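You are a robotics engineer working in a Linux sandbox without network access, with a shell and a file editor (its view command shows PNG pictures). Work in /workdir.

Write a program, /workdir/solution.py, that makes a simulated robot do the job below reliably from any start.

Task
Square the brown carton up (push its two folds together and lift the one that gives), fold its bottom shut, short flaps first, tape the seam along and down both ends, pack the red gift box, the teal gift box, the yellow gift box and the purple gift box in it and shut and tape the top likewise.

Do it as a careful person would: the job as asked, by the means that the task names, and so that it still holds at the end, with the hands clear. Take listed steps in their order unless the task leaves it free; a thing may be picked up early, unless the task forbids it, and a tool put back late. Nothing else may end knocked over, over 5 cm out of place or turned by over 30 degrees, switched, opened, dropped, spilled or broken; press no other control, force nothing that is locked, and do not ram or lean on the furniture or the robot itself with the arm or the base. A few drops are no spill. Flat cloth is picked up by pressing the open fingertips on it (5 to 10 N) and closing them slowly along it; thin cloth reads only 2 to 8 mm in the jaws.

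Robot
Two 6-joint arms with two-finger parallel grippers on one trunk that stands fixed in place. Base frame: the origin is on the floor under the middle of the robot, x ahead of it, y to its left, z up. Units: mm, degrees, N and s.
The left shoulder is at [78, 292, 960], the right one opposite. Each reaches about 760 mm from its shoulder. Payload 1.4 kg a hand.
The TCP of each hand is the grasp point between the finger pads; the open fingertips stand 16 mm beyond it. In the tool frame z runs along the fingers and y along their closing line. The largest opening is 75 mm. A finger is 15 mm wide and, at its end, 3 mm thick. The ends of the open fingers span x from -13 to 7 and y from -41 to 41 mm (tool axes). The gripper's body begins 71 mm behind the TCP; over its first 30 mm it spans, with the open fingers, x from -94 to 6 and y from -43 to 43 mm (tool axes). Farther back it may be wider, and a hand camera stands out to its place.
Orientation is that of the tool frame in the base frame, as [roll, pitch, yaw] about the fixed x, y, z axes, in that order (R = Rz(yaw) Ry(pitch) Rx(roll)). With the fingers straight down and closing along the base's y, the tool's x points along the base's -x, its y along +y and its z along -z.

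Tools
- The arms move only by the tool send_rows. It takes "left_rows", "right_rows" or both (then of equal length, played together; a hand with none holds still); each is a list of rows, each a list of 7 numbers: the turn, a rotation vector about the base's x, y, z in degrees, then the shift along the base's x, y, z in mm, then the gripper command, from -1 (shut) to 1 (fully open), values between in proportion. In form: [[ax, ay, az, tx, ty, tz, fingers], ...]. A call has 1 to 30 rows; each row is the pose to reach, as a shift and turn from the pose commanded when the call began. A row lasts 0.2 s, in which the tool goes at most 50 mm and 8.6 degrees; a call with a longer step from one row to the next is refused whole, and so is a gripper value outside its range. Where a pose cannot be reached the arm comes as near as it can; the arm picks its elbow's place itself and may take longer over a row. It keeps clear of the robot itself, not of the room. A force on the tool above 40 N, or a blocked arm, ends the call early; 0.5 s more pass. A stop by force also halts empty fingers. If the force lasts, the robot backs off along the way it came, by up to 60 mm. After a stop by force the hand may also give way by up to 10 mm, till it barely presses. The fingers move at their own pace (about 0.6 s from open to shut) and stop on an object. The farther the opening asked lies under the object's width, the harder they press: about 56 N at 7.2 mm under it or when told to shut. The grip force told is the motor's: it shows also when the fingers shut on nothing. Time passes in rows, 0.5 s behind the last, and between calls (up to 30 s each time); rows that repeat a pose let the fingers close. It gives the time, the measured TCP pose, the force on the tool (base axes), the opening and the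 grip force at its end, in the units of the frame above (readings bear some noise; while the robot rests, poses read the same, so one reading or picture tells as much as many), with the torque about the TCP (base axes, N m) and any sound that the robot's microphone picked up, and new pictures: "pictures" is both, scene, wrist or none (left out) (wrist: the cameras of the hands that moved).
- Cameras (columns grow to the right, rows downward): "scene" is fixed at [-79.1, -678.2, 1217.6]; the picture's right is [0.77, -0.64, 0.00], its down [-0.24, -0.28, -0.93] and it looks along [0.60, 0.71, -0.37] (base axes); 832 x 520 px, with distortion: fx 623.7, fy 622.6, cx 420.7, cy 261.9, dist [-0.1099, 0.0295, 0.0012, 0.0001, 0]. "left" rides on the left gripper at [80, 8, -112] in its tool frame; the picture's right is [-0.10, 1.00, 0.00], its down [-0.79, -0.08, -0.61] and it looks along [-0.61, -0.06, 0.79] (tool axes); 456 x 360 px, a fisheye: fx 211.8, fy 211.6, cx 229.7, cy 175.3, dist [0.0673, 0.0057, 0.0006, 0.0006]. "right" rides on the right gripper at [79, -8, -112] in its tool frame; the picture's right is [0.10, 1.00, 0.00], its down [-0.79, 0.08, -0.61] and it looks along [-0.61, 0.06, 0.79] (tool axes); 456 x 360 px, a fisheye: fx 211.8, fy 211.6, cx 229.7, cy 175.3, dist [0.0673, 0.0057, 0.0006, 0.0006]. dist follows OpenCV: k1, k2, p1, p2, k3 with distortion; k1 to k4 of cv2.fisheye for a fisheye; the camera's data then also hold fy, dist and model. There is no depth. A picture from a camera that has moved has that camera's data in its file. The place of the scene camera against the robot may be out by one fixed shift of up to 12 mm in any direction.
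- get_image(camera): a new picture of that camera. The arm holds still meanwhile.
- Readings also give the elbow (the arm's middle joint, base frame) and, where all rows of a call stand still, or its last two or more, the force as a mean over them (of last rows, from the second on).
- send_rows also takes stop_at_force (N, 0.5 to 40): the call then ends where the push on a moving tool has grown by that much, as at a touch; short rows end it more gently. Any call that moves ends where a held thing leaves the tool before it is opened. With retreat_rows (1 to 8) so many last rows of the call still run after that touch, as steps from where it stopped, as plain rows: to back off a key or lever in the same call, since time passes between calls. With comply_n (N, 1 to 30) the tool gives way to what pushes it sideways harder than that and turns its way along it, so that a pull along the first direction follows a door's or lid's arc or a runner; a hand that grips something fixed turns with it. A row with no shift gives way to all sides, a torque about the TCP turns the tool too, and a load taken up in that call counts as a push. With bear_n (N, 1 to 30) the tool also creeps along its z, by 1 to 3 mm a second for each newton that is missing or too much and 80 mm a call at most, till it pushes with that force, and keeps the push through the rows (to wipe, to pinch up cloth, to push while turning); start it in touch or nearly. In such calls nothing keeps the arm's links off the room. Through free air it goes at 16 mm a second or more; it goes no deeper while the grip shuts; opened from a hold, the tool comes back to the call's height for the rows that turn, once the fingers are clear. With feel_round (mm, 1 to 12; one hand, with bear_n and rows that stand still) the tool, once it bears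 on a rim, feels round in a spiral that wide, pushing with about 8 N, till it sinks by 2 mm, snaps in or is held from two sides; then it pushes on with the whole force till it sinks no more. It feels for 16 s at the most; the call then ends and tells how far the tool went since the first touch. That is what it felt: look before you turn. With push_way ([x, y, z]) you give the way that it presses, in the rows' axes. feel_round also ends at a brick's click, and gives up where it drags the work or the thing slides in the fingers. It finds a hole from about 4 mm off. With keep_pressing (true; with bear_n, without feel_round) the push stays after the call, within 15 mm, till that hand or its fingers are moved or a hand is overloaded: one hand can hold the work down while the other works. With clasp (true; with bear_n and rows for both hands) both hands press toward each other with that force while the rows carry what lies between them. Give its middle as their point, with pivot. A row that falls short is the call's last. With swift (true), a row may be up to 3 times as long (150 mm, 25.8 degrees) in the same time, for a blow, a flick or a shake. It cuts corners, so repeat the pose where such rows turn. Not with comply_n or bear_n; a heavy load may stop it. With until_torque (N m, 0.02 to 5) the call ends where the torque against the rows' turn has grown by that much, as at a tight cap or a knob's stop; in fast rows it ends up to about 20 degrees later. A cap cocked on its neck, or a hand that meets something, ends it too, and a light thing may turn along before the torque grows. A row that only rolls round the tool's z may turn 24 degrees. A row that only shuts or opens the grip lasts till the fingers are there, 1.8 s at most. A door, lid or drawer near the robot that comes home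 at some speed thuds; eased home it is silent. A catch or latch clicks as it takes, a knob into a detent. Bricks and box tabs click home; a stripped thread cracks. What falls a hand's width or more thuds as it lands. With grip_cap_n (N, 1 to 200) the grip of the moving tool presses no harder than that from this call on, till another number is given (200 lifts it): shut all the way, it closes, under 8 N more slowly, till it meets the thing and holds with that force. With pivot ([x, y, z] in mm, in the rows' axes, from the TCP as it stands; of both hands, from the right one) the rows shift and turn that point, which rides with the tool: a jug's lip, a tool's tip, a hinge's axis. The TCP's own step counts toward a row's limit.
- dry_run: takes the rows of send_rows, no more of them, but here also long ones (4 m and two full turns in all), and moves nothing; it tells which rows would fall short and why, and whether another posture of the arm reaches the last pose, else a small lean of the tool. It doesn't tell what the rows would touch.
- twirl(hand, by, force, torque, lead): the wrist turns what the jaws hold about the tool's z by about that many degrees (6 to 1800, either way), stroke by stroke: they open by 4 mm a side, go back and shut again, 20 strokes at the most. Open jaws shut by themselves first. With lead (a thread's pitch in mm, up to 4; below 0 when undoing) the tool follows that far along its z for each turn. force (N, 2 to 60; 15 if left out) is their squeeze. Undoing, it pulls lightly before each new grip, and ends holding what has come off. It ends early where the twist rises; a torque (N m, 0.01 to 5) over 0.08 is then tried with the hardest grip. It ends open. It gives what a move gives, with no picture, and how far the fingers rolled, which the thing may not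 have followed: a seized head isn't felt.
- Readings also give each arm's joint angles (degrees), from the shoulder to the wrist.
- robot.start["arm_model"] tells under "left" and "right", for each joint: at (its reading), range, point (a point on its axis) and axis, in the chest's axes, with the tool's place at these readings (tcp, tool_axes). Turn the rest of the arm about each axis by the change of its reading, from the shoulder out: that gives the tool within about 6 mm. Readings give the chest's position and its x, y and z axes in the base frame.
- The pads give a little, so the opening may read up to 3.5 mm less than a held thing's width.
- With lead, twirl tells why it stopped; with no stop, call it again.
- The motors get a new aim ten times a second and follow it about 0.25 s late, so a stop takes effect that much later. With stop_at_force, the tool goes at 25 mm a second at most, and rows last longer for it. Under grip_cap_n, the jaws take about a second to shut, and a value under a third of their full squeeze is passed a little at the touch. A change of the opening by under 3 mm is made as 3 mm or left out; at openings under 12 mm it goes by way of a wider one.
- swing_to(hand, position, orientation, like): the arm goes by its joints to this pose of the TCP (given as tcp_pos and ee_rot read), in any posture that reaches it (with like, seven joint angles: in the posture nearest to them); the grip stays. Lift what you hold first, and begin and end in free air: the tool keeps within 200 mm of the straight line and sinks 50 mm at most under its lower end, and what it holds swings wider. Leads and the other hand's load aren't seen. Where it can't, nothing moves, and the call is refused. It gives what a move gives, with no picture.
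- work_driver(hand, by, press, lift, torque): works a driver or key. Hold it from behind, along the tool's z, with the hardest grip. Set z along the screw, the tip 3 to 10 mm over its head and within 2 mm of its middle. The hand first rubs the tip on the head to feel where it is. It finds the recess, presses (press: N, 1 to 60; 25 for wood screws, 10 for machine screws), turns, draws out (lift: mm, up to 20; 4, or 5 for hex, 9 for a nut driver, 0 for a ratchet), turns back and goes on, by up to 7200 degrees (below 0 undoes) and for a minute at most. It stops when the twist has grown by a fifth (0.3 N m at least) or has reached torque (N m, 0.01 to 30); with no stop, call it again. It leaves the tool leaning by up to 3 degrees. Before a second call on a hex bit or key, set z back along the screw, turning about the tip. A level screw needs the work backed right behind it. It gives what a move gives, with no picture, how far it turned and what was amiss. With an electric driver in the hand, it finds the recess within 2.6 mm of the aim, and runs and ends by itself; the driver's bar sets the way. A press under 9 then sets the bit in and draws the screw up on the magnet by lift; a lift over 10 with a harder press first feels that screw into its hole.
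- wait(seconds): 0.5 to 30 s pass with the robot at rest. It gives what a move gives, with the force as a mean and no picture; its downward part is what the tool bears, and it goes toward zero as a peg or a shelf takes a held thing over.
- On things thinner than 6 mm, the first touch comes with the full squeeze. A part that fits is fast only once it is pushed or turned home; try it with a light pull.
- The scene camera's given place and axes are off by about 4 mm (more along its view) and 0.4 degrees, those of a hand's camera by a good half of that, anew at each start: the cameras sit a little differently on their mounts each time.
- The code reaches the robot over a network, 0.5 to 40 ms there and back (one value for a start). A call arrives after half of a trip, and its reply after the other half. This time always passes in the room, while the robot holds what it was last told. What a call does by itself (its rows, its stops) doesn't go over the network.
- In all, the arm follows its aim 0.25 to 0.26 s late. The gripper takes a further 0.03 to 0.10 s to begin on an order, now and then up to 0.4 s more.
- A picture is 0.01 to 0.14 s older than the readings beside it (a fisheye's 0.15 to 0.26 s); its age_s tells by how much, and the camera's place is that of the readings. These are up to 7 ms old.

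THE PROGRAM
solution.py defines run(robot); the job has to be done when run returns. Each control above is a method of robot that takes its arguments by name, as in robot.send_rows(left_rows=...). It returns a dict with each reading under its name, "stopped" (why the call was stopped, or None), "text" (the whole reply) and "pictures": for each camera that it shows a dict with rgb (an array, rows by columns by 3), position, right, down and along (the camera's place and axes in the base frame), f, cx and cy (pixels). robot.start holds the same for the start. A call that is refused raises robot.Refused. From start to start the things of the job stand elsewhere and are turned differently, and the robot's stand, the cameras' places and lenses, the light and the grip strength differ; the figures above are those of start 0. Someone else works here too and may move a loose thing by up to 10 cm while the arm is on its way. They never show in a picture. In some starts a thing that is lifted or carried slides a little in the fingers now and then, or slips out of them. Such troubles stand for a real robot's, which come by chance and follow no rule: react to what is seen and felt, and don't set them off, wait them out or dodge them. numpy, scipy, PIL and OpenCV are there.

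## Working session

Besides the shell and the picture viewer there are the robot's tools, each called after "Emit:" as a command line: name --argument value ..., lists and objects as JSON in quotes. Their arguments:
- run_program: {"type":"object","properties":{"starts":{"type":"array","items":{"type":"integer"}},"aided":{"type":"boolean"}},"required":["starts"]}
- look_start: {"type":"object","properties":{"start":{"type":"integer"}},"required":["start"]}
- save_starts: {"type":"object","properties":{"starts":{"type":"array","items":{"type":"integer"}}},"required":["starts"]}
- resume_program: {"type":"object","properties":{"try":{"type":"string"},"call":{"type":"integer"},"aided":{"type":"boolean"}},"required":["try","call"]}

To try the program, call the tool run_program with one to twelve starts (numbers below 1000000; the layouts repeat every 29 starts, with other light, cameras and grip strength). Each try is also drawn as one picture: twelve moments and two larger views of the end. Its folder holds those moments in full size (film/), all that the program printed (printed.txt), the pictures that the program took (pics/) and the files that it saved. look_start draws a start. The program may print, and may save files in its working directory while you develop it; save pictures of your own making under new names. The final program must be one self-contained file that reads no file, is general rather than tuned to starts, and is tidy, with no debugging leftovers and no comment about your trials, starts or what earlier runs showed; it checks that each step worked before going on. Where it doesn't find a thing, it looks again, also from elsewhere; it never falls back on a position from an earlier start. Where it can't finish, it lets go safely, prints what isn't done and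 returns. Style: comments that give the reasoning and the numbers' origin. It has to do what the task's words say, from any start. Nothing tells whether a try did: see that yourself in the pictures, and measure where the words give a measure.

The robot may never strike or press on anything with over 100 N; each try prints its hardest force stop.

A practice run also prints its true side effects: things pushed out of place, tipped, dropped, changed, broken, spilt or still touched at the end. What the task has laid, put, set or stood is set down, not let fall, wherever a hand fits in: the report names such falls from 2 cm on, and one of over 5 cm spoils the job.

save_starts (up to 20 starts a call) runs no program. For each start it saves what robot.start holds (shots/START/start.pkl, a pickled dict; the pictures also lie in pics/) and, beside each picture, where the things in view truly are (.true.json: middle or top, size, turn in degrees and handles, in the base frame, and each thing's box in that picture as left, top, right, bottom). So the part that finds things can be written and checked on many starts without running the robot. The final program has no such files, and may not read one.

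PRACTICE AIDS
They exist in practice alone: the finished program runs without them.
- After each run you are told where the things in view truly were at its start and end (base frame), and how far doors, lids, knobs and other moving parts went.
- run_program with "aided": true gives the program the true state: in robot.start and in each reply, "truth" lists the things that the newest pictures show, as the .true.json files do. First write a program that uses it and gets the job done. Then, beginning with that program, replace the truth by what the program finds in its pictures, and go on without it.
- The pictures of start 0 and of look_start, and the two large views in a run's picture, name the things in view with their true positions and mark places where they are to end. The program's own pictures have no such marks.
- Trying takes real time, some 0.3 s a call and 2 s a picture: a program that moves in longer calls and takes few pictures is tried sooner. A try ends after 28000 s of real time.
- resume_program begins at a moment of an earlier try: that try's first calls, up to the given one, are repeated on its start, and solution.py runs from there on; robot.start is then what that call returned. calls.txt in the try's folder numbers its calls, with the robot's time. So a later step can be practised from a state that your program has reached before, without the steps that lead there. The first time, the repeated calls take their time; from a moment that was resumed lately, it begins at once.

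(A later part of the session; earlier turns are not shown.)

```bash
cd /workdir; sed -n 720,1000p src/f_steps.py
```

```text
        steepest = max([p for p in range(40, 86, 3) if all(arms.solve("left", hold(a, 0, pitch=p))[1] > 9 for a in (0, 75))] + [40])
        note('holder', steepest)  # DEV
        self.travel(pace=26, right=gun(ON_WALL + 40, -20, -3))
        self.approach(left=hold(75, 75))
        self.line_up()
        self.maybe = [self.box, self.box.but(flaps=(90,) * 4)]
        arms.settle({"left": hold(58, 75), "right": gun(ON_WALL + 18, -40, -3)})
        arms.go({"left": [hold(38, 70, -4 * Z), hold(24, 58, -9 * Z), hold(10, 50, -11 * Z)]}, pace=8, learn=0.5, free={"left": Z}, slack=26)
        pressing, both = hold(6, 50, -17 * Z), {"left": Z, "right": U}
        arms.go({"left": pressing, "right": gun(ON_WALL, -40, -3, -U)}, pace=6, learn=0.6, free=both, slack=26)
        self.eyes.peek()  # DEV
        self.tied = True
        arms.listen()
        arms.go({"left": pressing._replace(force=pressing.force + 2.5 * U), "right": gun(ON_WALL, -40, -3, -6.5 * U)}, pace=6, learn=0.6, free=both, slack=26)
        arms.go({"right": gun(ON_WALL, -18, -3, 1.5 * Z - 6.5 * U)}, pace=6, learn=0.4, free={"right": U})
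        self.eyes.peek()  # DEV
        self.follow(1)
        if "rip" not in arms.listen():
            self.tied = False
            raise Trouble("the tape doesn't stick")
        arms.go({"right": [gun(ON_WALL, -2, -3, 1.5 * Z - 6 * U), gun(ON_WALL - 4, ON_TOP + 2, 0, Z - 1.5 * U), gun(ON_WALL - 26, ON_TOP + 3, 0, -U)]}, pace=6)
        arms.go({"right": [gun(ON_WALL - 28, ON_TOP, 0, -U - 7 * Z), gun(70, ON_TOP, 0, -U - 9 * Z)]}, pace=7, learn=0.6, free={"right": Z})
        arms.go({"right": gun(45, ON_TOP, 0, -U - 9 * Z)}, pace=7, learn=0.6, free={"right": Z})
        self.eyes.peek()  # DEV

        # The tape holds the flaps now. The left hand makes way, and presses beside the seam.
        lean = self.far_lean()
        along = [(5, ON_TOP, 12), (-35, ON_TOP, 26), (-65, ON_TOP, 40), (-90, ON_TOP, lean - 4)]
        down = [(-ON_WALL - 10, 0, lean), (-ON_WALL, -48, lean), (-ON_WALL - 8, -48, 28), (-ON_WALL - 25, -45, 40), (-ON_WALL - 40, -30, 45)]
        passing = arms.along("right", [gun(*w) for w in along + down])
        stops = [Stop(self.box.point(-88, 58, a), blocks=self.around(), near=[self.box.hull()], force=-push * Z) for a, push in ((6, 13), (45, 0))]
        best = arms["left"].rank(stops, lambda G: (angle(G[..., 2], -Z) - 40) ** 2 / 200, other=passing, want=22, keep=3000)
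        note('press', best.cost[0], best.room[0], (self.box.axes.T @ best.R[0]).T[[0, 2]].round(2).tolist())  # DEV
        press = lambda a, force=ZERO: Way(self.box.point(-88, 58, a), best.R[0], 0, force)
        arms.relax("left")
        arms.go({"left": [pressing._replace(at=arms.at("left"), force=ZERO), hold(60, 50)]})
        self.travel(left=press(50))
        arms.go({"left": press(20)}, learn=0.8)
        arms.go({"left": [press(6, -2 * Z), press(6, -15 * Z)]}, pace=9)
        self.eyes.peek()  # DEV
        for w in along:
            arms.go({"right": gun(*w, -U - 7 * Z)}, pace=8, learn=0.6, free={"right": Z}, slack=22)
        return arms.listen()

    def tape_off(self):
        """Roll down the left wall; returns the sounds of that."""
        arms, U, gun, pressing, lean = self.arms, self.box.U, self.gun, self.arms.way["left"], self.far_lean()
        arms.nudge["right"] = arms.nudge["right"] + Z * (arms.way["right"].at - arms.at("right"))[2]  # the roller is known to be on the top
        arms.go({"right": [gun(-105, ON_TOP, lean, -U - 5 * Z), gun(-ON_WALL, ON_TOP - 6, lean, -U - Z), gun(-ON_WALL - 10, -10, lean, -Z)]}, pace=6)
        self.eyes.peek()  # DEV
        arms.go({"right": gun(-ON_WALL, -12, lean, 2.5 * U - Z)}, pace=6, learn=0.6, free={"right": U})  # higher, it would roll back over the corner
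        self.follow(-1)
        arms.listen()
        arms.go({"left": pressing._replace(force=pressing.force - 2.5 * U), "right": gun(-ON_WALL, -14, lean, 6 * U - Z)}, pace=6, learn=0.5, free={"left": Z, "right": U}, slack=26)
        self.eyes.peek()  # DEV
        for a in (-32, -50):
            arms.go({"right": gun(-ON_WALL, a, lean, 6 * U - Z)}, pace=6, learn=0.5, free={"right": U})
            self.eyes.peek()  # DEV
        return arms.listen()

    def cut(self):
        """At the foot of the left wall, the gun is raised till its blade cuts the tape."""
        arms, gun, left = self.arms, self.gun, self.arms.way["left"]._replace(force=ZERO)
        for out, a, tilt, push in ((3, -50, 36, 4), (8, -50, 24, 3), (8, -62, 24, 3), (14, -66, 12, 2)):
            arms.go({"right": gun(-ON_WALL - out, a, tilt, push * self.box.U)}, pace=9)
            if "snap" in arms.listen():
                break
        else:
            raise Trouble("the tape isn't cut")
        self.tied = False
        arms.relax()
        arms.go({"left": [left, left._replace(at=left.at + 14 * Z)], "right": [gun(-ON_WALL - 25, -45, 40), gun(-ON_WALL - 40, -30, 45)]})
        self.box = self.box.but(flaps=(90,) * 4)
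        self.travel(pace=26, left=ASIDE["left"], right=gun(ON_WALL, 80, 0))

    def tape(self):
        """Tape that is laid rips off the roll: the seam counts as taped if each stretch was heard, and it doesn't look bare."""
        self.take_gun()
        sounds = self.tape_on(), self.tape_off()
        self.cut()
        self.put_gun()
        self.look()
        note('sounds', [s.count('rip') for s in sounds])  # DEV
        if all("rip" in heard for heard in sounds) and min(self.box.flaps) > 75 and not self.eyes.seam_is_bare(self.box):
            self.strips += 1

    # -------- turning over

    def clasp(self, state, stages):
        """The shut fingertips clasp the carton by its end walls and take it through the stages.

        state(t) gives the point between the fingertips, the hands' turn, and the carton."""
        arms, first, last = self.arms, stages[0], stages[-1]

        def ranking(h):
            s, stops = SIDE[h], []
            for t, out in ((first, 30), *((t, 3) for t in stages), (last, 30)):
                axle, T, carton = state(t)
                stops.append(Stop(axle + s * carton.U * (113.5 + out), T, self.around() + carton.blocks()))
            return arms[h].rank(stops, lambda G: (angle(G[..., 2], -s * self.box.U) - 45) ** 2 / 100, want=12)

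        chosen, _ = choose_both(**{h: ranking(h) for h in SIDE})

        def ways(t, out=3, push=4.5, up=0):
            axle, T, carton = state(t)
            return {h: Way(axle + s * carton.U * (113.5 + out) + up * Z, T @ chosen[h], 0, -s * carton.U * push) for h, s in SIDE.items()}

        self.approach(**ways(first, 40, 0, 15))
        arms.settle(ways(first, 20, 0))
        arms.go(ways(first, push=1), pace=5, learn=0.5, free={h: self.box.U for h in SIDE})
        arms.go(ways(first), pace=4, dwell=2)
        self.eyes.peek()  # DEV
        for a, b in zip(stages, stages[1:]):
            arms.go(together([ways(t) for t in np.linspace(a, b, 6)[1:]]), pace=9)
            self.eyes.peek()  # DEV
        arms.relax()
        arms.go(together([ways(last, push=0), ways(last, 30, 0)]), pace=8)

    def move_back(self):
        box = self.box

        def state(f):
            spin = yawed(f * (self.berth.yaw - box.yaw))
            carton = box.but(centre=between(box.centre, self.berth.centre, f), U=spin @ box.U)
            return carton.point(0, 0, -30), spin, carton

        self.moves += 1
        self.clasp(state, (0, 0.5, 1))
        self.box = state(1)[2]

    def tip_over(self):
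        """Lay the carton on its far wall, so that its open end faces the robot.

        It is clasped nearer to the robot than its weight: then the weight turns it the same way as
        the hands do. Past `turned` it pivots on its far edge."""
        box, yaw, turned = self.box, -76.0, 55
        ahead = yawed(yaw)[:, 1]
        goal = Carton.lying(*(self.spot(227 + 30, 180, yaw, (455, -150)) + 37 * ahead[:2]), yaw, sealed=True)
        half, tall = 78.5, HALF_HEIGHT[LONG] + FLAP

        def state(t):
            f = ease(t / turned)
            spin = yawed(f * (yaw - box.yaw))
            U = spin @ box.U
            edge = between(box.centre + half * box.N - tall * Z, goal.centre + tall * goal.A - half * Z, f)
            axes = turn(-U * t) @ spin @ box.axes
            centre = edge + axes @ [0, -half, tall] + Z * np.interp(t, (0, 15, turned - 8, turned + 12, 90), (0, 8, 12, 0, -3))
            return centre + axes @ [0, -40, 13], turn(-U * min(t, turned)) @ spin, box.but(centre=centre, U=U, A=axes[:, 2])

        self.maybe = [box, goal, Carton.standing(*goal.centre[:2], yaw, sealed=True)]
        self.clasp(state, (0, 28, turned, 90))
        self.box = goal

    # -------- packing

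    def beside(self, name):
        """Everything but this gift."""
        return ROOM + self.eyes.blocks(name) + self.box.blocks()

    def pick(self, h, name, grip):
        arms, eyes = self.arms, self.eyes
        self.travel(**{h: on_gift(gift_pose(eyes.places[name], 70), grip, 75), OTHER[h]: ASIDE[OTHER[h]]})
        arms.settle({h: on_gift(gift_pose(eyes.close_look(h, name, self.box), 42), grip)})
        gift = eyes.close_look(h, name, self.box)
        arms.settle({h: on_gift(gift_pose(gift), grip)}, pace=12)
        arms.grip({h: on_gift(gift_pose(gift), grip)}, *ON_GIFT)
        arms.held[h] = Held(arms.width(h), np.c_[(GIFT_BALLS[:, :3] - GIFT_GRIP * Z) @ grip, GIFT_BALLS[:, 3]])
        self.carried[h] = name, eyes.places.pop(name), grip
        arms.go({h: [on_gift(gift_pose(gift, up), grip) for up in (12, OVER_GIFTS)]})

    def release(self, h, way, opening):
        """Aimed a little low, the gift is sure to stand when the jaws open."""
        arms = self.arms
        arms.go({h: way._replace(at=way.at - 3 * Z)}, pace=5)
        arms.held[h] = NOTHING
        del self.carried[h]
        arms.go({h: arms.way[h]._replace(opening=opening)}, dwell=3)

    def set_down(self, h, goal, grip):
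        arms, name = self.arms, self.carried[h][0]
        self.travel(pace=30, **{h: on_gift(gift_pose(goal, OVER_GIFTS), grip)})
        arms.go({h: on_gift(gift_pose(goal, 18), grip)}, learn=0.85)
        self.release(h, on_gift(gift_pose(goal), grip), 75)
        self.eyes.places[name] = goal
        arms.go({h: on_gift(gift_pose(goal, 60), grip)})

    def hand_over(self, name, hands, leans):
        """The best way for one of these hands to stand a gift where the right hand can take it at one of the leans.

        Returns (cost, hand, the gift's place, its new place, grip)."""
        arms, eyes, gift, blocks = self.arms, self.eyes, self.eyes.places[name], self.beside(name)
        x, y = (v.ravel() for v in np.meshgrid(np.arange(eyes.edge + 36, 620, 14.0), np.arange(-380, 220, 14.0)))
        feet, board = np.c_[x, y, np.full_like(x, TABLE)], eyes.boards["gift"]
        on_board = np.abs((feet - board.centre) @ board.axes)[:, :2].max(1) < board.half[0] - 30
        feet[on_board, 2] = ON_BOARD
        room = clearance(dots(feet + 5 * Z)[:, None], [b for b in eyes.blocks(name) if b is not board] + [self.box.hull()])
        feet = feet[(room > 52) & (on_board | (clearance(dots(feet + 5 * Z)[:, None], [board]) > 44))]
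        turns = lambda lean: yawed(np.arange(0, 360, 15)) @ DOWN @ about(1, -lean)

        def costs(h, lean):
            """For each foot and each turn of the hand."""
            (q, low), (_, high) = (arms[h].inverse(feet[:, None] + (GIFT_GRIP + up) * Z, turns(lean)) for up in (0, OVER_GIFTS))
            cost = shortfall(np.minimum(low, high), 14) / 4
            near = cost < 40
            cost[near] += shortfall(clearance(arms[h].body(q[near], 75)[:, TIPS:], blocks), 14) / 4
            return cost + 1000 * ~near

        # The gift is square, so the second hand may take it a quarter turn or more from the first.
        then = np.tile(np.min([costs("right", lean) for lean in leans], 0).reshape(-1, 4, 6).min(1), 4) + norm(feet - gift.foot)[:, None] / 100
        options = [(np.inf,)]
        # A gift on its side is taken aslant by one of its ends, and comes upright as the hand leans the other way.
        for h, end in product(hands, (0, 180) if gift.tipped else (0,)):
            start = gift._replace(yaw=gift.yaw + end)
            grips = gift_grips(arms[h], [gift_pose(start, up) for up in (0, OVER_GIFTS)], blocks, leans=ASLANT if gift.tipped else LEANS[::2])
            for lean, k in zip(*np.unique(grips.variant, return_index=True)):
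                if grips.cost[k] < 60:
                    total = grips.cost[k] + costs(h, lean) + then
                    i, j = np.unravel_index(total.argmin(), total.shape)
                    options.append((total[i, j], h, start, Place(feet[i], heading(turns(lean)[j] @ grips.R[k][0])), grips.R[k]))
        best = min(options, key=lambda o: o[0])
        note('transfer', *best[:2], *[g.foot for g in best[3:4]], *[angle(g[:, 2], -Z) for g in best[4:]])  # DEV
        return best

    def pack(self, name):
        """Only the right hand reaches into the carton. A gift that it can't take as it must hold it there is first stood elsewhere."""
        arms, gift, slot = self.arms, self.eyes.places[name], SLOTS[len(self.filled)]
        path = slot_path(self.box, slot)
        packed = [Block(self.box.point(u, n, -54), self.box.axes, GIFT) for u, n, _ in self.filled.values()]
        into = gift_grips(arms["right"], path, self.beside(name) + packed, 66)
        pick = gift_grips(arms["right"], [gift_pose(gift, up) for up in (0, OVER_GIFTS)], self.beside(name))
        total = into.cost[:, None] - into.cost[0] + pick.cost + 1e6 * (gift.tipped + (into.variant[:, None] != pick.variant))
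        i, j = np.unravel_index(total.argmin(), total.shape)
        note('pack', name, into.cost[0], into.variant[0], total[i, j], into.variant[i], into.room[i], pick.room[j])  # DEV
        if total[i, j] > 12:
            cost, *move = self.hand_over(name, SIDE, into.variant[:1])
            if min(cost, total[i, j]) > 35:  # then the left hand brings it just into the right hand's reach
                cost, *move = min((cost, *move), self.hand_over(name, ["left"], (24, 36, 48)), key=lambda o: o[0])
            if min(cost, total[i, j]) > 90:
                raise Trouble(f"the {name} gift box can't be brought to the carton")
            if cost + 12 < total[i, j]:
                h, self.eyes.places[name], goal, grip = move
                self.pick(h, name, grip)
                return self.set_down(h, goal, grip)
        grip = into.R[i]
        self.pick("right", name, pick.R[j])
        ways = [on_gift(pose, grip) for pose in path]
        self.approach(pace=30, right=ways[0])
        arms.settle({"right": ways[0]})
        self.eyes.peek("right")  # DEV
        arms.go({"right": ways[1:3]}, learn=0.85)
        arms.go({"right": ways[3]}, pace=10, learn=0.6)
        self.eyes.peek("right")  # DEV
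        arms.go({"right": ways[4]._replace(at=ways[4].at + 6 * Z)}, pace=10, learn=0.6)
        self.release("right", ways[4], 66)
        self.filled[name] = slot
        arms.go({"right": [ways[3], ways[1]]})
        self.eyes.peek("right")  # DEV
        if not self.eyes.sees_inside("right", name, self.box):
            del self.filled[name]
            self.eyes.places[name] = Place(np.array([*self.box.centre[:2], TABLE]), 0)
            self.eyes.missing.add(name)


def run(robot):
    job, tries = Job(robot), Counter()
    try:
        job.box = job.eyes.survey()
        while steps := job.to_do():
            what, how = steps[0]
            tries[what] += 1
            if tries[what] > TRIES:
                raise Trouble(f"{TRIES} tries to {what} have failed")
            print(what)
            job.attempt(how)
        print("Done.")
    except (Trouble, robot.Refused) as trouble:
        print("Giving up:", trouble)
        if job.box:
            job.give_up()
        print("Not done:", "; ".join(what for what, _ in job.to_do()) if job.box else "the whole job")
```

```bash
cd /workdir; cat src/e_eyes.py
```

```text
# ---------------------------------------------------------------- finding the things

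PARK = {"left": Way(np.array([250, 230, 990.0]), DOWN, 75), "right": Way(np.array([250, -110, 990.0]), DOWN, 75)}
ASIDE = {"left": Way(np.array([240, 335, 985.0]), DOWN), "right": Way(np.array([250, -360, 990.0]), DOWN)}

# Postures from which the hand's camera sees the middle of the table. They lie as far apart in
# every joint as can be, so that the pictures tell the joints' offsets apart.
SURVEY = {"left": [(59, -18, 124, 50, 118, -30), (23, 27, 87, 29, 85, -105), (21, 37, 56, 79, 84, -107), (62, 71, 29, 71, 160, -98),
                   (63, 29, 107, -8, 109, 108), (8, 25, 124, -25, 32, 104), (-6, 62, 51, 77, 15, 70), (-8, -6, 129, 34, 25, 82)],
          "right": [(-10, -12, 110, 70, 85, -20), (-34, -11, 114, 64, 69, -109), (-23, 39, 64, 76, 72, -80), (45, 42, 84, 36, 159, -99),
                    (65, 35, 72, 79, 135, -95), (51, -15, 129, 44, 115, 105), (14, 25, 102, 41, 52, 97), (-32, 44, 95, 23, 10, 104)]}
UNSEEN = [Block((700, 0, TABLE), np.eye(3), (1000, 3000, 200)), Block((800, -130, 860), np.eye(3), (330, 700, 260))]  # before the first look
BOARDS = {"gift": (200, 200), "tape": (329, 159)}


# The shapes as pictures show them: the dark rims of flat things are lost in their shadows, and a gift's edges are rounded.

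def flat_shape(x, y, yaw):
    return Carton.lying(x, y, yaw, FLAT).faces()


def gift_shape(x, y, yaw, z, tipped):
    return gift_blocks(Place(np.array([x, y, z]), yaw, tipped), GIFT - 1.4)


def gun_shape(x, y, yaw, z, _):
    """The gun's red parts: the hub's disc, as six crossed strips, and the handle."""
    origin, axes = gun_frame(Place(np.array([x, y, z]), yaw))
    hub = [Block(origin + axes @ (ROLL + [0, 1.5, 24.5]), axes @ yawed(a), (75.5, 20.2, 1)) for a in range(0, 180, 30)]
    return hub + [Block(origin + axes @ [-229, 32, -2], axes, (126, 19, 30))]


def loose_thing(name, place):
    """A gift or the gun, to be fitted."""
    shape, colour = (gun_shape, "red") if name == "gun" else (gift_shape, name)
    return Thing(shape, colour, (*place.foot[:2], place.yaw, place.foot[2], place.tipped), (15, 15, 10, 0, 0))


def place_of(thing):
    x, y, yaw, z, tipped = thing.pose.value
    return Place(np.array([x, y, z]), yaw, tipped)


def card_shape(x, y, yaw):
    """The card with the instructions: an A3 sheet that leans back."""
    axes = yawed(yaw) @ about(1, 30)
    return [Block(np.array([x, y, TABLE + 5]) + axes[:, 2] * 148.5, axes, (3, 420, 297))]


def board_shape(name):
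    return lambda x, y, yaw: [Block((x, y, ON_BOARD - 0.75), yawed(yaw), (*BOARDS[name], 1.5))]


def board_block(name, x, y, yaw):
    return Block((x, y, TABLE + 4), yawed(yaw), (*BOARDS[name], 8))


def facing(views, x, y, span, count=4):
    """The pictures that show this part of the table best."""
    spots = np.array([(x + a * span[0], y + b * span[1], TABLE + 40) for a in np.linspace(-1, 1, 7) for b in np.linspace(-1, 1, 7)])
    return sorted(views, key=lambda v: -(sample(v.usable, v.project(spots)) * v.lens["f"] ** 0.5 / norm(spots - v.position)).sum())[:count]


def locate(views, thing, tries, others=(), free=()):
    """Seeks a thing in ever wider (span, turns, step) until it is found."""
    start = thing.pose.value.copy()
    for span, turns, step in tries:
        thing.pose = Guess(start, thing.pose.spread)
        search(facing(views, *start[:2], span), thing, span, turns, step)
        refine(facing(views, *thing.pose.value[:2], (50, 50), 5), [thing], [thing.pose, *free], others)
        note('  locate', thing.colour, thing.pose.value, round(100 * thing.fit), thing.seen)  # DEV
        if thing.found():
            return True
    return False


class Eyes:
    """Knows where the things are."""

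    def __init__(self, robot, arms):
        self.robot, self.arms = robot, arms
        pictures = robot.start["pictures"]
        self.cameras = {h: Camera(pictures[h], arms[h], TOLD[h].forward(arms.reading(h))) for h in SIDE}
        self.cameras["scene"] = Camera(pictures["scene"])
        self.places = {}  # of the gun and the gifts, while they are on the table
        self.missing = set()  # those of them that have been dropped, or were not where they should be
        self.boards, self.card, self.edge = {}, [], None

    def blocks(self, but_for=None):
        loose = [(gun_blocks if name == "gun" else gift_blocks)(place) for name, place in self.places.items() if name != but_for]
        return sum(loose, [*self.boards.values(), *self.card])

    def take(self, name):
        arms, camera = self.arms, self.cameras[name]
        picture, joints = self.robot.get_image(camera=name)["pictures"][name], None
        if camera.arm:  # the picture's own pose is newer than the last readings
            position, axes = told_pose(picture)
            R = axes @ camera.axes.T
            joints = arms.joints(name) - arms[name].offset.value + TOLD[name].inverse(position - R @ camera.position, R)[0] - arms.reading(name)
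        taken(self, name, picture, joints)  # DEV
        balls = np.vstack([arms.body(h) if h == name else arms[h].body(arms.joints(h), arms.width(h)) for h in SIDE])
        return View(camera, picture, joints, balls[balls[:, 2] < ALOFT] + [0, 0, 0, 3])

    def tour(self, blocks):
        """Pictures from those of the survey's postures that the blocks leave free; the first and the last are the fixed camera's."""
        arms = self.arms
        arms.travel(PARK, blocks)
        views = [self.take(name) for name in ("scene", "right", "left")]
        for h in SIDE:
            for q in np.array(SURVEY[h], float):
                if clearance(arms.body(h, q, 75), blocks) > 10:
                    arms.travel({h: Way(*arms[h].forward(q), 75, point=ZERO), OTHER[h]: ASIDE[OTHER[h]]}, blocks)
                    views.append(self.take(h))
        arms.travel(PARK, blocks)
        return views + [self.take("scene")]

    def survey(self):
        """Calibrates arms and cameras on the flat carton, then finds everything else; returns the carton."""
        missing = ["flat carton"]
        for _ in range(3):
            views = self.tour(ROOM + UNSEEN)
            flat = Thing(flat_shape, "brown", (480, -110, -60))
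            if not any(locate([v], flat, [((150, 170), range(-88, 90, 4), 10)], free=[v.camera.error]) for v in views[:3]):
                continue
            after = Thing(flat_shape, "brown", flat.pose.value)
            refine(views[-1:], [after], [after.pose])
            if after.found() and norm(after.pose.value - flat.pose.value) < 4 or not after.sought:  # nobody has moved it meanwhile
                missing = self.study(views[:-1], flat)
                if not missing:
                    return Carton.lying(*flat.pose.value, FLAT)
        raise Trouble("not to be seen: " + ", ".join(missing))

    def study(self, views, flat):
        """Returns the names of the things that it doesn't find."""
        calibration = [g for camera in self.cameras.values() for g in camera.guesses()] + [v.stray for v in views]
        for doubt in 1, 0.3:
            for view in views[1:]:
                align(view, [flat], doubt)
            refine(views, [flat], [flat.pose, *calibration], reaches=(8, 6, 4))

        # Each search starts on the side of the table where the thing is laid out, and then widens.
        left, right = Place(np.array([500, 150, ON_BOARD]), 0), Place(np.array([580, -480, ON_BOARD]), 0)
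        things = {name: loose_thing(name, right if name == "gun" else left) for name in (*GIFTS, "gun")}
        for span, name in product([(200, 180), (200, 180), (260, 600)], GIFTS):  # the second time it is known which gift hides which
            if not things[name].found():
                others = [b for other in GIFTS if other != name and things[other].fit > 0.25 for b in things[other].blocks()]
                things[name] = loose_thing(name, left)
                locate(views, things[name], [(span, range(0, 90, 18), 7)], others)
        locate(views, things["gun"], [((180, 150), range(-24, 25, 6), 8), ((260, 300), range(-180, 180, 8), 8)])
        if not all(t.found() for t in things.values()):
            return [name for name, t in things.items() if not t.found()]
        x, y, yaw = things["gun"].pose.value[:3]
        things["tape"] = Thing(board_shape("tape"), "brown", (x - 36 * cosd(yaw), y - 36 * sind(yaw), yaw))
        things["gift"] = Thing(board_shape("gift"), "brown", (*np.mean([things[name].pose.value[:2] for name in GIFTS], 0), 0))
        things["card"] = Thing(card_shape, "white", (780, -130, 0))
        gun = gun_blocks(place_of(things["gun"]))
        tall = gun + [b for name in GIFTS for b in things[name].blocks()]
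        locate(views, things["tape"], [((40, 40), range(-12, 13, 4), 8), ((130, 130), range(-32, 33, 4), 8)], tall)
        locate(views, things["gift"], [((60, 60), range(0, 90, 5), 8), ((160, 160), range(0, 90, 5), 8)], tall)
        locate(views, things["card"], [((170, 240), range(-24, 25, 4), 12)], tall)

        sharp = [flat] + [things[name] for name in (*GIFTS, *BOARDS)]
        refine(views, sharp, [t.pose for t in sharp] + calibration, gun, (5, 3, 3))
        refine(views, [things["gun"]], [things["gun"].pose], reaches=(4, 3))
        # A low fixed camera sees the boards' rims, which mislead it: so it is fitted once more without them.
        refine(views[:1], [flat] + [things[name] for name in (*GIFTS, "gun")], [views[0].camera.error], reaches=(14, 10, 6, 3))
        self.places = {name: place_of(things[name]) for name in (*GIFTS, "gun")}
        self.boards = {name: board_block(name, *things[name].pose.value) for name in BOARDS}
        self.card = things["card"].blocks()
        self.edge = self.table_edge(views, flat)
        report(self, views, flat, things)  # DEV
        return []

    def table_edge(self, views, flat):
        """The front edge runs along y, where the table's grey ends most sharply."""
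        x, y = np.meshgrid(np.arange(520, 180, -4.0), np.arange(-700, 380, 8.0), indexing="ij")
        spots = np.stack([x, y, np.full_like(x, TABLE)], -1)
        bare = clearance(dots(spots)[:, :, None], self.blocks() + flat.blocks()) > 12
        weights = [sample(v.usable, v.project(spots)) * bare for v in views]
        grey = sum(w * sample(v.colour("grey"), v.project(spots)) for v, w in zip(views, weights)).sum(1) / (sum(weights).sum(1) + 1e-6)
        return x[np.convolve(grey, [-1] * 4 + [1] * 4, "valid").argmax() + 4, 0] + 2

    def ground(self, place):
        """The place at the height of what is under it."""
        x, y, _ = place.foot
        return place._replace(foot=np.array([x, y, ON_BOARD if clearance(np.array([(x, y, TABLE + 4, 0)]), self.boards.values()) < 0 else TABLE]))

    def carton_thing(self, box, spread):
        return Thing(lambda *pose: box.posed(*pose).faces(), "brown", box.pose(), spread)

    def find_carton(self, views, guesses):
        """The guess that fits best, put where the pictures show it; the first guess is the likeliest."""
        best = (0, None)
        for attempt in ((28, 28), range(-9, 10, 3), 7), ((150, 150), range(-88, 90, 6), 10):
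            for k, guess in enumerate(guesses):
                thing = self.carton_thing(guess, (15, 15, 8, *guess.looseness()))
                locate(views, thing, [attempt], self.blocks(), [v.stray for v in views])
                best = max(best, (thing.fit * (thing.seen > 40) - 0.04 * (k > 0), guess.posed(*thing.pose.value)), key=lambda b: b[0])
            if best[0] > 0.7:
                break
        seen(self, best, views)  # DEV
        return best[1] if best[0] > 0.5 else None

    def find_loose(self, views, name, box):
        """Sees whether a gift or the gun is in its place, or else near it. What is hidden is taken to be there still."""
        place, others, missing = self.places[name], box.blocks() + self.blocks(name), name in self.missing

        def fitted(thing):
            near = facing(views, *thing.pose.value[:2], (50, 50), 6)
            refine(near, [thing], [thing.pose] + [v.stray for v in near], others, (6, 3))
            return thing

        best = fitted(loose_thing(name, place))
        note('check', name, best.pose.value - best.pose.mean, round(100 * best.fit), best.seen)  # DEV
        if missing or best.fit < 0.5 and best.sought > 25:
            # The old place has the benefit of the doubt, and so has a gift that stands.
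            shapes = [(0, range(-90, 91, 6), 0)] if name == "gun" else [(0, range(-45, 45, 15), 0), (90, range(-90, 90, 15), 0.15)]
            bar = best.fit + (0.05 if missing else 0.25)
            for tipped, turns, handicap in shapes if missing else shapes[:1]:
                thing = loose_thing(name, place._replace(tipped=tipped))
                locate(views, thing, [((150, 150), turns, 6)], others)
                thing.pose.value[3] = thing.pose.mean[3] = self.ground(place_of(thing)).foot[2]
                if fitted(thing).found() and thing.fit - handicap > bar:
                    best, bar = thing, thing.fit - handicap
            note('FOUND', name, best.pose.value, round(100 * best.fit), best.seen)  # DEV
        if best.found() and (missing or best.fit > 0.6 and apart(*place[:2], *place_of(best)[:2]) > 18):
            self.places[name] = place_of(best)
            self.missing.discard(name)

    def look(self, guesses):
        """Finds the carton and sees to the other things: from where the hands are, and from all round if one is missing."""
        views = self.views = [self.take(name) for name in ("scene", "right", "left")]
        box = self.find_carton(views, guesses)
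        if not box or self.missing:
            views = self.tour(ROOM + UNSEEN + self.blocks() + [guess.hull(FLAP) for guess in ([box] if box else guesses)])
            box = box or self.find_carton(views, guesses)
        if not box:
            raise Trouble("the carton is not to be seen")
        for name in self.places:
            self.find_loose(views, name, box)
        if self.missing:
            raise Trouble("not to be seen: " + ", ".join(self.missing))
        return box

    def close_look(self, h, name, box):
        """The place of a gift or the gun as the hand over it sees it."""
        thing = loose_thing(name, self.places[name])
        refine([self.take(h)], [thing], [thing.pose], box.blocks() + self.blocks(name))
        note('close', name, thing.pose.value - thing.pose.mean, round(100 * thing.fit), thing.seen, thing.sought)  # DEV
        draw(f'close{CALL[0]}.png', 1, 1.5)  # DEV
        if thing.sought > 15:
            if thing.fit < 0.4 or norm(thing.pose.value - thing.pose.mean) > 18:
                self.missing.add(name)
                raise Trouble(f"not where it was: {name}")
            self.places[name] = place_of(thing)
        return self.places[name]

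    def sight(self, hands, box):
        """A close look at the carton, which corrects these hands' places against it."""
        views = self.views = [self.take(h) for h in hands]
        for view in views:
            view.stray.spread[:] = np.repeat([0.25, 3.5], 3)
        thing = self.carton_thing(box, (0, 0, 0.5, *np.divide(box.looseness(), 4)))
        refine(views, [thing], [thing.pose] + [v.stray for v in views], self.blocks(), (8, 5, 3))
        note('sight', *[v.stray.value[3:] for v in views], round(100 * thing.fit), thing.seen)  # DEV
        draw(f'sight{CALL[0]}.png', len(views), 1.5)  # DEV
        if thing.sought > 30 and thing.fit < 0.5:
            raise Trouble("the carton is not where it was")
        for h, view in zip(hands, views):
            self.arms.nudge[h] = view.stray.value[3:]

    def band_offset(self, origin, axes, box):
        """How far along its axis the held gun's roller is from where it is thought to be.

        The last sight, along the seam, shows the band of tape that runs from the roller to the roll."""
        def shape(offset, skew):
            turned = axes @ about(1, skew)
            return [Block(origin + axes[:, 2] * offset - turned[:, 0] * 70, turned, (130, 16, 48))]

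        band = Thing(shape, "tape", (0, 0), (10, 3))
        refine(self.views, [band], [band.pose], box.blocks(), (12, 8, 4, 3))
        note('band', band.pose.value, round(100 * band.fit), band.seen)  # DEV
        return band.pose.value[0] * (band.seen > 10)

    def sees_inside(self, h, name, box):
        """Whether this hand's camera sees the gift's colour through the carton's opening."""
        view = self.take(h)
        uv = view.project(np.array([box.point(u, n, -12) for u in range(-105, 106, 6) for n in range(-72, 73, 6)]))
        area = 36 * (sample(view.colour(name), uv) * sample(view.usable, uv)).sum()
        note('inside', name, area)  # DEV
        return area > 200

    def seam_is_bare(self, box):
        """Whether the last look shows most of the seam without tape, which is twice as far from grey as the card beside it."""
        spots = np.array([[box.point(u, n, 6) for n in (-10, 10, -50, 50)] for u in range(-96, 97, 32)])
        best = np.zeros(len(spots))
        for view in self.views:
            chroma, usable = (sample(image, view.project(spots)) for image in (view.chroma, view.usable))
            best = np.maximum(best, chroma[:, :2].sum(1) / (chroma[:, 2:].sum(1) + 1e-6) * (usable.min(1) > 0.9))
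        note('tape', best)  # DEV
        return ((0 < best) & (best < 1.15)).sum() > 4
```

```bash
cd /workdir; cat src/b_motion.py; cat src/c_things.py
```

```text
# ---------------------------------------------------------------- moving the arms

# Where a hand is to be: its tool point `point` at `at`, turned as R, with the jaws `opening` mm
# apart (None: as they are), pushing with `force`.
Way = namedtuple("Way", "at R opening force point", defaults=(None, ZERO, TIP))
# What a hand holds: its width in the jaws, and, in the tool frame, its balls and its weight's centre.
Held = namedtuple("Held", "width balls centre weight", defaults=(ZERO, 0.0))
NOTHING = Held(0, np.zeros((0, 4)))
PLATE = Block((50, 0, 865), np.eye(3), (250, 870, 90))  # it carries the arms
ROOM = [Block((700, 0, TABLE - 100), np.eye(3), (1000, 3000, 200)), PLATE,
        Block((400, 530, 1000), np.eye(3), (2000, 200, 2000))]  # the room's left wall
MAX_LAG = (84, 16.5)  # a hand that trails its aim by over 100 mm or 20 degrees counts as blocked


def together(moments):
    """[{hand: way}, ...] -> {hand: [way, ...]}"""
    return {h: [m[h] for m in moments] for h in moments[0]}


class Arms:
    """Moves the hands in true coordinates.

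    The joints are springs, so a push is made by aiming each joint beyond its place by torque over
    stiffness. What friction and sag leave over is learnt from the readings as the move goes on."""

    def __init__(self, robot):
        self.robot, self.reply = robot, robot.start
        self.model = {h: Arm(h, tilt=-1.2) for h in SIDE}
        self.nudge = {h: ZERO for h in SIDE}  # true place minus the model's, from a close look in this posture
        self.opening = {h: self.reply[h + "_opening"] for h in SIDE}
        self.heard = ""
        self.sent, self.way, self.learnt, self.held = {}, {}, {}, dict.fromkeys(SIDE, NOTHING)
        for h in SIDE:
            self.take_stock(h)

    def __getitem__(self, h):
        return self.model[h]

    def reading(self, h):
        R = Rotation.from_euler("xyz", self.reply[h + "_ee_rot"], degrees=True).as_matrix()
        return TOLD[h].inverse(np.array(self.reply[h + "_tcp_pos"]), R)[0]

    def joints(self, h):
        read, way = self.reading(h), self.way[h]
        q = read + self[h].beyond(read, self.torque(h, read, way.point, way.force))
        q[0] -= 0.15 * np.tanh((self.sent[h][0] - read[0]) / 0.2)  # no weight takes up the first joint's play
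        return q

    def pose(self, h):
        p, R = self[h].forward(self.joints(h))
        return p + self.nudge[h], R

    def at(self, h):
        p, R = self.pose(h)
        return p + R @ self.way[h].point

    def width(self, h):
        return self.reply[h + "_opening"]

    def body(self, h, q=None, opening=None):
        return self[h].body(self.joints(h) if q is None else q, self.width(h) if opening is None else opening, [self.held[h].balls])

    def along(self, h, ways):
        """The arm's bodies at all these ways, as one."""
        joints = [self.solve(h, way)[0] for way in ways]
        return np.concatenate([self[h].body(q, way.opening or self.opening[h], [self.held[h].balls], self[h].lag(q, way.point, way.force))
                               for q, way in zip(joints, ways)])

    def solve(self, h, way):
        return self[h].inverse(way.at - way.R @ way.point - self.nudge[h], way.R)

    def take_stock(self, h):
        self.sent[h], self.learnt[h], self.way[h] = self.reading(h), np.zeros(6), Way(ZERO, DOWN)
        self.way[h] = Way(*self.pose(h), point=ZERO)

    def torque(self, h, q, point, force):
        held = self.held[h]
        return self[h].jacobian(q, point)[:, :3] @ force + self[h].jacobian(q, held.centre)[:, 2] * held.weight

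    def push(self, h):
        """The force with which the tool point presses, from the joints' lag, weighted by their friction."""
        q, point = self.joints(h), self.way[h].point
        torque = np.radians(self.sent[h] - self.reading(h)) * STIFFNESS - self.torque(h, q, point, ZERO)
        return np.linalg.lstsq(self[h].jacobian(q, point)[:, :3] / STIFFNESS[:, None], torque / STIFFNESS, rcond=None)[0]

    def command(self, h, way):
        q, margin = self.solve(h, way)
        if margin < -8:
            raise Trouble(f"a place is out of the {h} hand's reach")
        torque = self.torque(h, q, way.point, way.force)
        lag = np.degrees(torque / STIFFNESS) + self.learnt[h]
        twist = np.radians(lag) @ self[h].jacobian(q, ZERO)
        lag /= max(1, norm(twist[:3]) * 1000 / MAX_LAG[0], np.degrees(norm(twist[3:])) / MAX_LAG[1])
        return np.clip(q - self[h].beyond(q, torque) + lag, LOW + 1, HIGH - 1)

    def take(self, reply):
        self.reply = reply
        self.heard += str(reply.get("heard", ""))
        self.log()  # DEV

    def listen(self):
        """The sounds since this was last asked."""
        heard, self.heard = self.heard, ""
        return heard

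    def lost(self, h):
        return self.width(h) < 0.6 * self.held[h].width - 1

    def play(self, tracks, **options):
        """Send {hand: rows of six joint angles and the opening}."""
        for first in range(0, max(map(len, tracks.values())), 30):
            rows = {}
            guard(self, tracks, first)  # DEV
            for h, track in tracks.items():
                part = track[first:first + 30]
                (p0, R0), (p, R) = TOLD[h].forward(self.sent[h]), TOLD[h].forward(part[:, :6])
                rows[h + "_rows"] = np.c_[rotvec(R @ R0.T), p - p0, np.clip(part[:, 6] / 37.5 - 1, -1, 1)].tolist()
                self.sent[h], self.opening[h] = part[-1, :6], part[-1, 6]
            self.take(self.robot.send_rows(**rows, pictures="none", **options))
            reason = self.reply["stopped"] or next((key for key in self.reply if "out of reach" in key), None)
            if reason:
                note('CUT', reason, self.reply.get(reason))  # DEV
                self.regain()
                raise Trouble(f"a move was cut short: {reason}")
            if any(map(self.lost, SIDE)):
                raise Trouble("a thing has slipped out of the fingers")

    def regain(self):
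        """Rows count from the robot's own aim, which a stop changes; swing_to sets it to a known one."""
        for h in SIDE:
            self.take_stock(h)
        for h in SIDE:
            p, R = TOLD[h].forward(self.sent[h])
            try:
                self.take(self.robot.swing_to(hand=h, position=p.tolist(), like=np.insert(self.sent[h], 2, 0).tolist(),
                                              orientation=Rotation.from_matrix(R).as_euler("xyz", degrees=True).tolist()))
            except self.robot.Refused:
                continue

    def rows_between(self, h, a, b, pace):
        (p0, R0), (p1, R1) = TOLD[h].forward(a), TOLD[h].forward(b)
        return int(max(norm(p1 - p0) / pace, norm(rotvec(R1 @ R0.T)) / min(pace / 2, 6.5), np.abs(b - a).max() / 9)) + 1

    def go(self, paths, pace=15, learn=0.0, free=None, slack=14, dwell=1, **options):
        """Straight moves through {hand: way or list of ways}, `pace` mm a row.

        Afterwards the share `learn` of the miss is added to later aims, except along free[hand],
        the direction in which the thing touched sets the place. Friction alone leaves some 5 mm:
        a miss of over `slack` means that something is in the way."""
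        paths = {h: [w] if isinstance(w, Way) else w for h, w in paths.items()}
        tracks = {h: [] for h in paths}
        last = {h: self.sent[h] for h in paths}
        for goals in zip(*paths.values()):
            goals = dict(zip(paths, goals))
            count = max(self.rows_between(h, last[h], self.command(h, w), pace) for h, w in goals.items())
            for h, b in goals.items():
                a = self.way[h]
                a = a._replace(at=a.at + a.R @ (b.point - a.point), point=b.point)
                jump, spin = last[h] - self.command(h, a), rotvec(b.R @ a.R.T)
                if b.opening is not None:
                    self.opening[h] = b.opening
                for f in np.arange(1, count + 1) / count:
                    way = b._replace(at=a.at + f * (b.at - a.at), R=turn(f * spin) @ a.R, force=a.force + f * (b.force - a.force))
                    last[h] = self.command(h, way) + (1 - f) * jump
                    tracks[h].append([*last[h], self.opening[h]])
                self.way[h] = b
        self.play({h: np.array(t + t[-1:] * dwell) for h, t in tracks.items()}, **options)
        for h in paths if learn else ():
            way, normal = self.way[h], (free or {}).get(h, ZERO)
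            miss = way.at - self.at(h)
            miss = miss - normal * (miss @ normal)
            ahead = unit(way.force + 1e-9) * min(0, miss @ unit(way.force + 1e-9)) * way.force.any()  # what is pushed gave way early
            missed(h, norm(miss - ahead), slack)  # DEV
            if norm(miss - ahead) > slack:
                raise Trouble(f"something is in the {h} hand's way")
            miss = np.r_[miss / 1000, np.radians(rotvec(way.R @ self.pose(h)[1].T))]
            step = np.linalg.solve(self[h].jacobian(self.joints(h), way.point).T, miss)
            self.learnt[h] = np.clip(self.learnt[h] + learn * np.degrees(step), -9, 9)

    def settle(self, paths, within=2.0, **options):
        """Go, and correct until the hands are where they should be."""
        for _ in range(3):
            self.go(paths, learn=0.85, **options)
            paths = {h: self.way[h] for h in paths}
            if max(norm(w.at - self.at(h)) for h, w in paths.items()) < within:
                break

    def grip(self, ways, widths, force):
        """Shut the jaws, and make sure that what they have is as thick as it should be."""
        self.go({h: w._replace(opening=0) for h, w in ways.items()}, dwell=9, grip_cap_n=force)
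        note('grip', [self.width(h) for h in ways])  # DEV
        if not all(widths[0] < self.width(h) < widths[1] for h in ways):
            raise Trouble("a grip has missed")

    def back_off(self, h, blocks, most):
        """Draw a hand away from what it touches, by the way that leaves it the most room."""
        way, other = self.way[h], self.body(OTHER[h])

        def room(goal):
            q, margins = zip(*(self.solve(h, way._replace(at=between(way.at, goal, f))) for f in (0.3, 0.6, 1)))
            balls = self.body(h, np.array(q))
            return clearance(balls, blocks).sum() - shortfall(gap(balls, other), 30).sum() / 5 - 10 * shortfall(min(margins), 2)

        directions = [unit(between(Z, aside, f) + 1e-6) for aside in (-way.R[:, 2], -SIDE[h] * Y) for f in (0, 0.5, 1)]
        self.go({h: way._replace(at=max((way.at + d * most * f for f in (0.2, 0.6, 1) for d in directions), key=room))}, pace=10)

    def rise(self, blocks):
        """Lift both hands together till they are clear of the blocks: straight up, or by the shoulder where the arm can't do that."""
        paths = {h: [self.way[h]] for h in SIDE}
        for _ in range(8):
            joints = {h: self.solve(h, path[-1])[0] for h, path in paths.items()}
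            if min(clearance(self.body(h, q), blocks) for h, q in joints.items()) > 15:
                break
            for h, path in paths.items():
                way = path[-1]._replace(at=path[-1].at + 22 * Z)
                p, R = self[h].forward(joints[h] - [0, 3, 0, 0, 0, 0])
                path.append(way if self.solve(h, way)[1] > 4 else Way(p + self.nudge[h], R, point=ZERO))
        self.go(paths, pace=12)

    def relax(self, *hands):
        for h in hands or SIDE:
            self.learnt[h] = np.zeros(6)

    def wait(self, seconds):
        self.take(self.robot.wait(seconds=seconds))

    def route(self, h, a, b, opening, blocks, other):
        """A path in joint space by two random via points: (cost, least room, its joints)."""
        rng, f = np.random.default_rng(0), np.linspace(0, 1, 9)[1:, None]

        def judge(vias):
            knots = np.concatenate([np.broadcast_to(a, vias[:, :1].shape), vias, np.broadcast_to(b, vias[:, :1].shape)], 1)
            q = (knots[:, :-1, None] + f * np.diff(knots, axis=1)[:, :, None]).reshape(len(vias), -1, 6)
            balls = self.body(h, q, opening)
            room = np.minimum(clearance(balls, blocks), gap(balls, other) - 10)
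            stride = np.abs(np.diff(knots, axis=1) * [1, 1, 1, 0.6, 0.6, 0.5]).max(-1)
            cost = ((shortfall(room, 30) / 60 + shortfall(room, 8) + 1) * np.repeat(stride + 3, 8, 1)).sum(1)
            k = cost.argmin()
            return cost[k], room[k].min(), vias[k], knots[k], room[k]

        straight = a + np.outer([1 / 3, 2 / 3], b - a)
        raised = [np.array([a, b]) + [0, -lift, 0, 0, 0, 0] for lift in (6, 12, 20, 30)]
        best = judge(straight[None])
        if best[1] < 25:
            best = judge(np.clip([straight, *raised], LOW + 4, HIGH - 4))
            for spread in (16, 12, 8, 6, 4, 25, 12, 6):
                if spread == 25 and best[1] > 8:
                    break
                noise = rng.normal(0, spread, (40, 2, 6)) * (np.arange(40) > 0)[:, None, None]
                best = judge(np.clip(best[2] + noise, LOW + 4, HIGH - 4))
        return best[0], best[1] - min(max(best[4][-1], 0), self.room(h, a, opening, blocks, other), 6), best[3]

    def room(self, h, q, opening, blocks, other):
        balls = self.body(h, q, opening)
        return min(clearance(balls, blocks), gap(balls, other) - 10)

    def travel(self, goals, blocks, pace=42):
        """Free moves to {hand: way} that keep clear of the blocks and of the other arm."""
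        self.relax(*goals)
        self.nudge.update(dict.fromkeys(goals, ZERO))
        start = {h: self.joints(h) for h in SIDE}
        end = {h: np.clip(self.solve(h, w)[0], LOW + 2, HIGH - 2) for h, w in goals.items()}
        wide = {h: self.width(h) if w.opening is None else w.opening for h, w in goals.items()}
        plans = []
        for order in {tuple(goals), tuple(goals)[::-1]} if len(goals) > 1 else [tuple(goals)]:
            now, plan = dict(start), {}
            for h in order:
                plan[h] = self.route(h, start[h], end[h], wide[h], blocks, self.body(OTHER[h], now[OTHER[h]]))
                now[h] = end[h]
            plans.append(plan)
        plan = min(plans, key=lambda p: (sum(r[0] for r in p.values()), tuple(p)))
        note('travel', {h: (round(r[0]), round(r[1])) for h, r in plan.items()})  # DEV
        if min(r[1] for r in plan.values()) < -4:
            raise Trouble("no free way for the hands")
        tracks = {}
        for h, (_, _, knots) in plan.items():
            self.way[h] = goals[h]
            knots = [self.sent[h]] + [self.command(h, Way(*self[h].forward(q), point=ZERO)) for q in (*knots[1:3], end[h])]
            legs = [np.linspace(a, b, self.rows_along(h, a, b, pace) + 1)[1:] for a, b in zip(knots, knots[1:])]
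            opening = self.opening[h] if goals[h].opening is None else goals[h].opening
            tracks[h] = np.vstack(knots[:1] * (3 if opening < self.opening[h] - 5 else 0) + legs + [knots[-1]])  # jaws shut before they set off
            tracks[h] = np.c_[tracks[h], np.full(len(tracks[h]), opening)]
        if len(tracks) == 2:  # both at once where that keeps them apart too
            count = max(map(len, tracks.values()))
            both = {h: t[np.minimum(np.arange(count), len(t) - 1)] for h, t in tracks.items()}
            apart = gap(*(self.body(h, t[:, :6] + self[h].offset.value, wide[h]) for h, t in both.items()))
            if apart.min() > min(40, apart[0] - 1, apart[-1] - 1):
                return self.play(both)
        for h, track in tracks.items():
            self.play({h: track})

    def rows_along(self, h, a, b, pace):
        p, R = TOLD[h].forward(np.linspace(a, b, 9))
        spin = norm(rotvec(R[1:] @ np.swapaxes(R[:-1], 1, 2))).max()
        return int(8 * max(norm(np.diff(p, axis=0)).max() / pace, spin / min(pace / 4, 8))) + 1
# ---------------------------------------------------------------- the things of the job

SHORT, LONG = 0, 1
BOARD = 3.5  # thickness of the carton's card
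FLAP = 76.4  # from hinge to edge
INSIDE = (150, 220)  # length of the short and the long walls
HALF_HEIGHT = (46.7, 50.7)  # the long walls are taller, so that their flaps lie on the short ones
FLAT = 2.1  # corner angle of the flat carton: the card's thickness keeps it from 0
SIDES = [(SHORT, -1), (SHORT, 1), (LONG, -1), (LONG, 1)]


class Carton:
    """The carton as a hinged model.

    U runs along the seam, to the right; A points to the end that is worked on; N = A x U points
    away from the robot when it stands, and up when it lies. `corner` is 90 when it is square.
    `flaps` and `under` are the fold angles, in the order of SIDES, at that end and the other."""

    def __init__(self, centre, U, A=Z, corner=90.0, flaps=(0,) * 4, under=(0,) * 4):
        self.centre, self.U, self.A, self.N = np.array(centre, float), U, A, np.cross(A, U)
        self.corner, self.flaps, self.under = corner, flaps, under
        self.axes = np.array([U, self.N, A]).T
        self.yaw, self.upright, self.sealed = heading(U), A[2] > 0.5, under[0] > 45

    @classmethod
    def standing(cls, x, y, yaw, corner=90.0, sealed=False, flaps=(0,) * 4):
        """On its upright flaps, or on its sealed bottom."""
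        height = HALF_HEIGHT[LONG] + (BOARD / 2 if sealed else FLAP)
        return cls((x, y, TABLE + height), yawed(yaw)[:, 0], Z, corner, flaps, (90 * sealed,) * 4)

    @classmethod
    def lying(cls, x, y, yaw, corner=90.0, sealed=False):
        """On a long wall, whose middle is at x, y, with the end to work on toward the robot."""
        U, ahead, _ = yawed(yaw).T
        centre = np.array([x, y, TABLE + BOARD]) + INSIDE[SHORT] / 2 * (U * cosd(corner) + Z * sind(corner))
        return cls(centre, U, -ahead, corner, under=(90 * sealed,) * 4)

    def but(self, **changes):
        return Carton(**{key: changes.get(key, getattr(self, key)) for key in ("centre", "U", "A", "corner", "flaps", "under")})

    def pose(self):
        x, y, _ = self.centre if self.upright else self.wall(LONG, -1)[0]
        return x, y, self.yaw, self.corner, *self.flaps

    def posed(self, x, y, yaw, corner, *flaps):
        return (Carton.standing if self.upright else Carton.lying)(x, y, yaw, corner, self.sealed).but(flaps=flaps)

    def looseness(self):
        """By how much the corner and the flaps may be off."""
        if self.corner < 15:
            return 3 * (self.corner > FLAT), 0, 0, 0, 0
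        return 1.5 if self.sealed else 12, *[10 if 10 < f < 80 else 5 for f in self.flaps]

    def point(self, u, n, a):
        """a counts from the short flaps' hinges."""
        return self.centre + self.axes @ [u, n, a + HALF_HEIGHT[SHORT]]

    def local(self, p):
        return (p - self.point(0, 0, 0)) @ self.axes

    def wall(self, kind, sign):
        """Its middle, its direction and its outward normal."""
        slant = self.U * cosd(self.corner) + self.N * sind(self.corner)
        along, across = (slant, self.U * INSIDE[LONG]) if kind == SHORT else (self.U, slant * INSIDE[SHORT])
        out = sign * unit(across - along * (across @ along))
        return self.centre + sign * across / 2 + out * BOARD / 2, along, out

    def flap(self, kind, sign, fold, end=1):
        """The middle of its hinge, its direction from there, and the normal of its outer face."""
        middle, _, out = self.wall(kind, sign)
        A = end * self.A
        return middle + A * HALF_HEIGHT[kind], A * cosd(fold) - out * sind(fold), out * cosd(fold) + A * sind(fold)

    def panel(self, kind, sign, fold, end=1):
        hinge, outward, normal = self.flap(kind, sign, fold, end)
        return Block(hinge + outward * FLAP / 2, np.array([self.wall(kind, sign)[1], outward, normal]).T, (INSIDE[kind] - 6, FLAP, BOARD))

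    def panels(self):
        """{(end, kind, sign): Block}; end 0 is the wall."""
        panels = {}
        for k, (kind, sign) in enumerate(SIDES):
            middle, along, out = self.wall(kind, sign)
            panels[0, kind, sign] = Block(middle, np.array([along, self.A, out]).T, (INSIDE[kind], 2 * HALF_HEIGHT[kind], BOARD))
            for end, folds in ((1, self.flaps), (-1, self.under)):
                panels[end, kind, sign] = self.panel(kind, sign, folds[k], end)
        return panels

    def blocks(self, *but_for):
        return [block for key, block in self.panels().items() if key not in but_for]

    def faces(self):
        """The blocks as pictures show them: when it lies flat, its dark rims are lost in their shadows."""
        return [Block(b.centre + 1.25 * Z, b.axes, 2 * b.half - [0, 1, 2.5]) if self.corner < 10 else b for b in self.blocks()]

    def hull(self, over=6):
        """One block from the table up to this height over the hinges; if it lies, round all of it."""
        top, section = self.point(0, 0, over), (227 + 150 * abs(cosd(self.corner)), 150 * sind(self.corner) + 7)
        if self.upright:
            return Block((*top[:2], (top[2] + TABLE) / 2), self.axes, (*section, top[2] - TABLE))
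        return Block(self.centre, self.axes, (*section, 2 * (HALF_HEIGHT[LONG] + FLAP)))


GIFTS = ("red", "teal", "yellow", "purple")
GIFT = np.array([54, 54, 76.0])
ON_BOARD = TABLE + 8

# Where a gift or the gun is: the middle of its foot, its yaw, and 90 for a gift that lies on its side.
Place = namedtuple("Place", "foot yaw tipped", defaults=(0,))


def gift_pose(gift, up=0):
    """The middle of its bottom, and its axes."""
    axes = yawed(gift.yaw) @ about(1, gift.tipped)
    return gift.foot + Z * (GIFT[0 if gift.tipped else 2] / 2 + up) - axes[:, 2] * GIFT[2] / 2, axes


def gift_blocks(gift, size=GIFT):
    bottom, axes = gift_pose(gift)
    return [Block(bottom + axes[:, 2] * GIFT[2] / 2, axes, size)]


# The tape gun in its own frame: the origin is the roller's middle, x runs from the handle to the
# nose, y from the roller's side to the roll's. It lies with z up.
ROLL = np.array([-104.5, 57.5, 0])  # middle of the roll of tape, whose radius is 55
ROLLER = 12.5  # radius
GUN_CENTRE, GUN_WEIGHT = np.array([-121, 50, 0.0]), 4.4
GUN_BALLS = np.array([(x, 33, 0, 20) for x in (-281, -251, -221, -191)] + [(-6, 8, z, 20) for z in (-15, 15)]
                     + [(*(ROLL + 28 * yawed(a)[:, 0]), 36) for a in range(0, 360, 60)], float)


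def gun_frame(gun):
    """Origin and axes of a lying gun, whose Place is that of its roll."""
    axes = yawed(gun.yaw)
    return gun.foot + Z * 29 - axes @ ROLL, axes


def gun_blocks(gun):
    origin, axes = gun_frame(gun)
    return ([Block(origin + axes @ [-232, 33, 0], axes, (126, 22, 36)), Block(origin + axes @ [-16, 10, 0], axes, (60, 50, 58))]
            + [Block(origin + axes @ ROLL, axes @ yawed(a), (102, 43, 58)) for a in (0, 45, 90, 135)])
```

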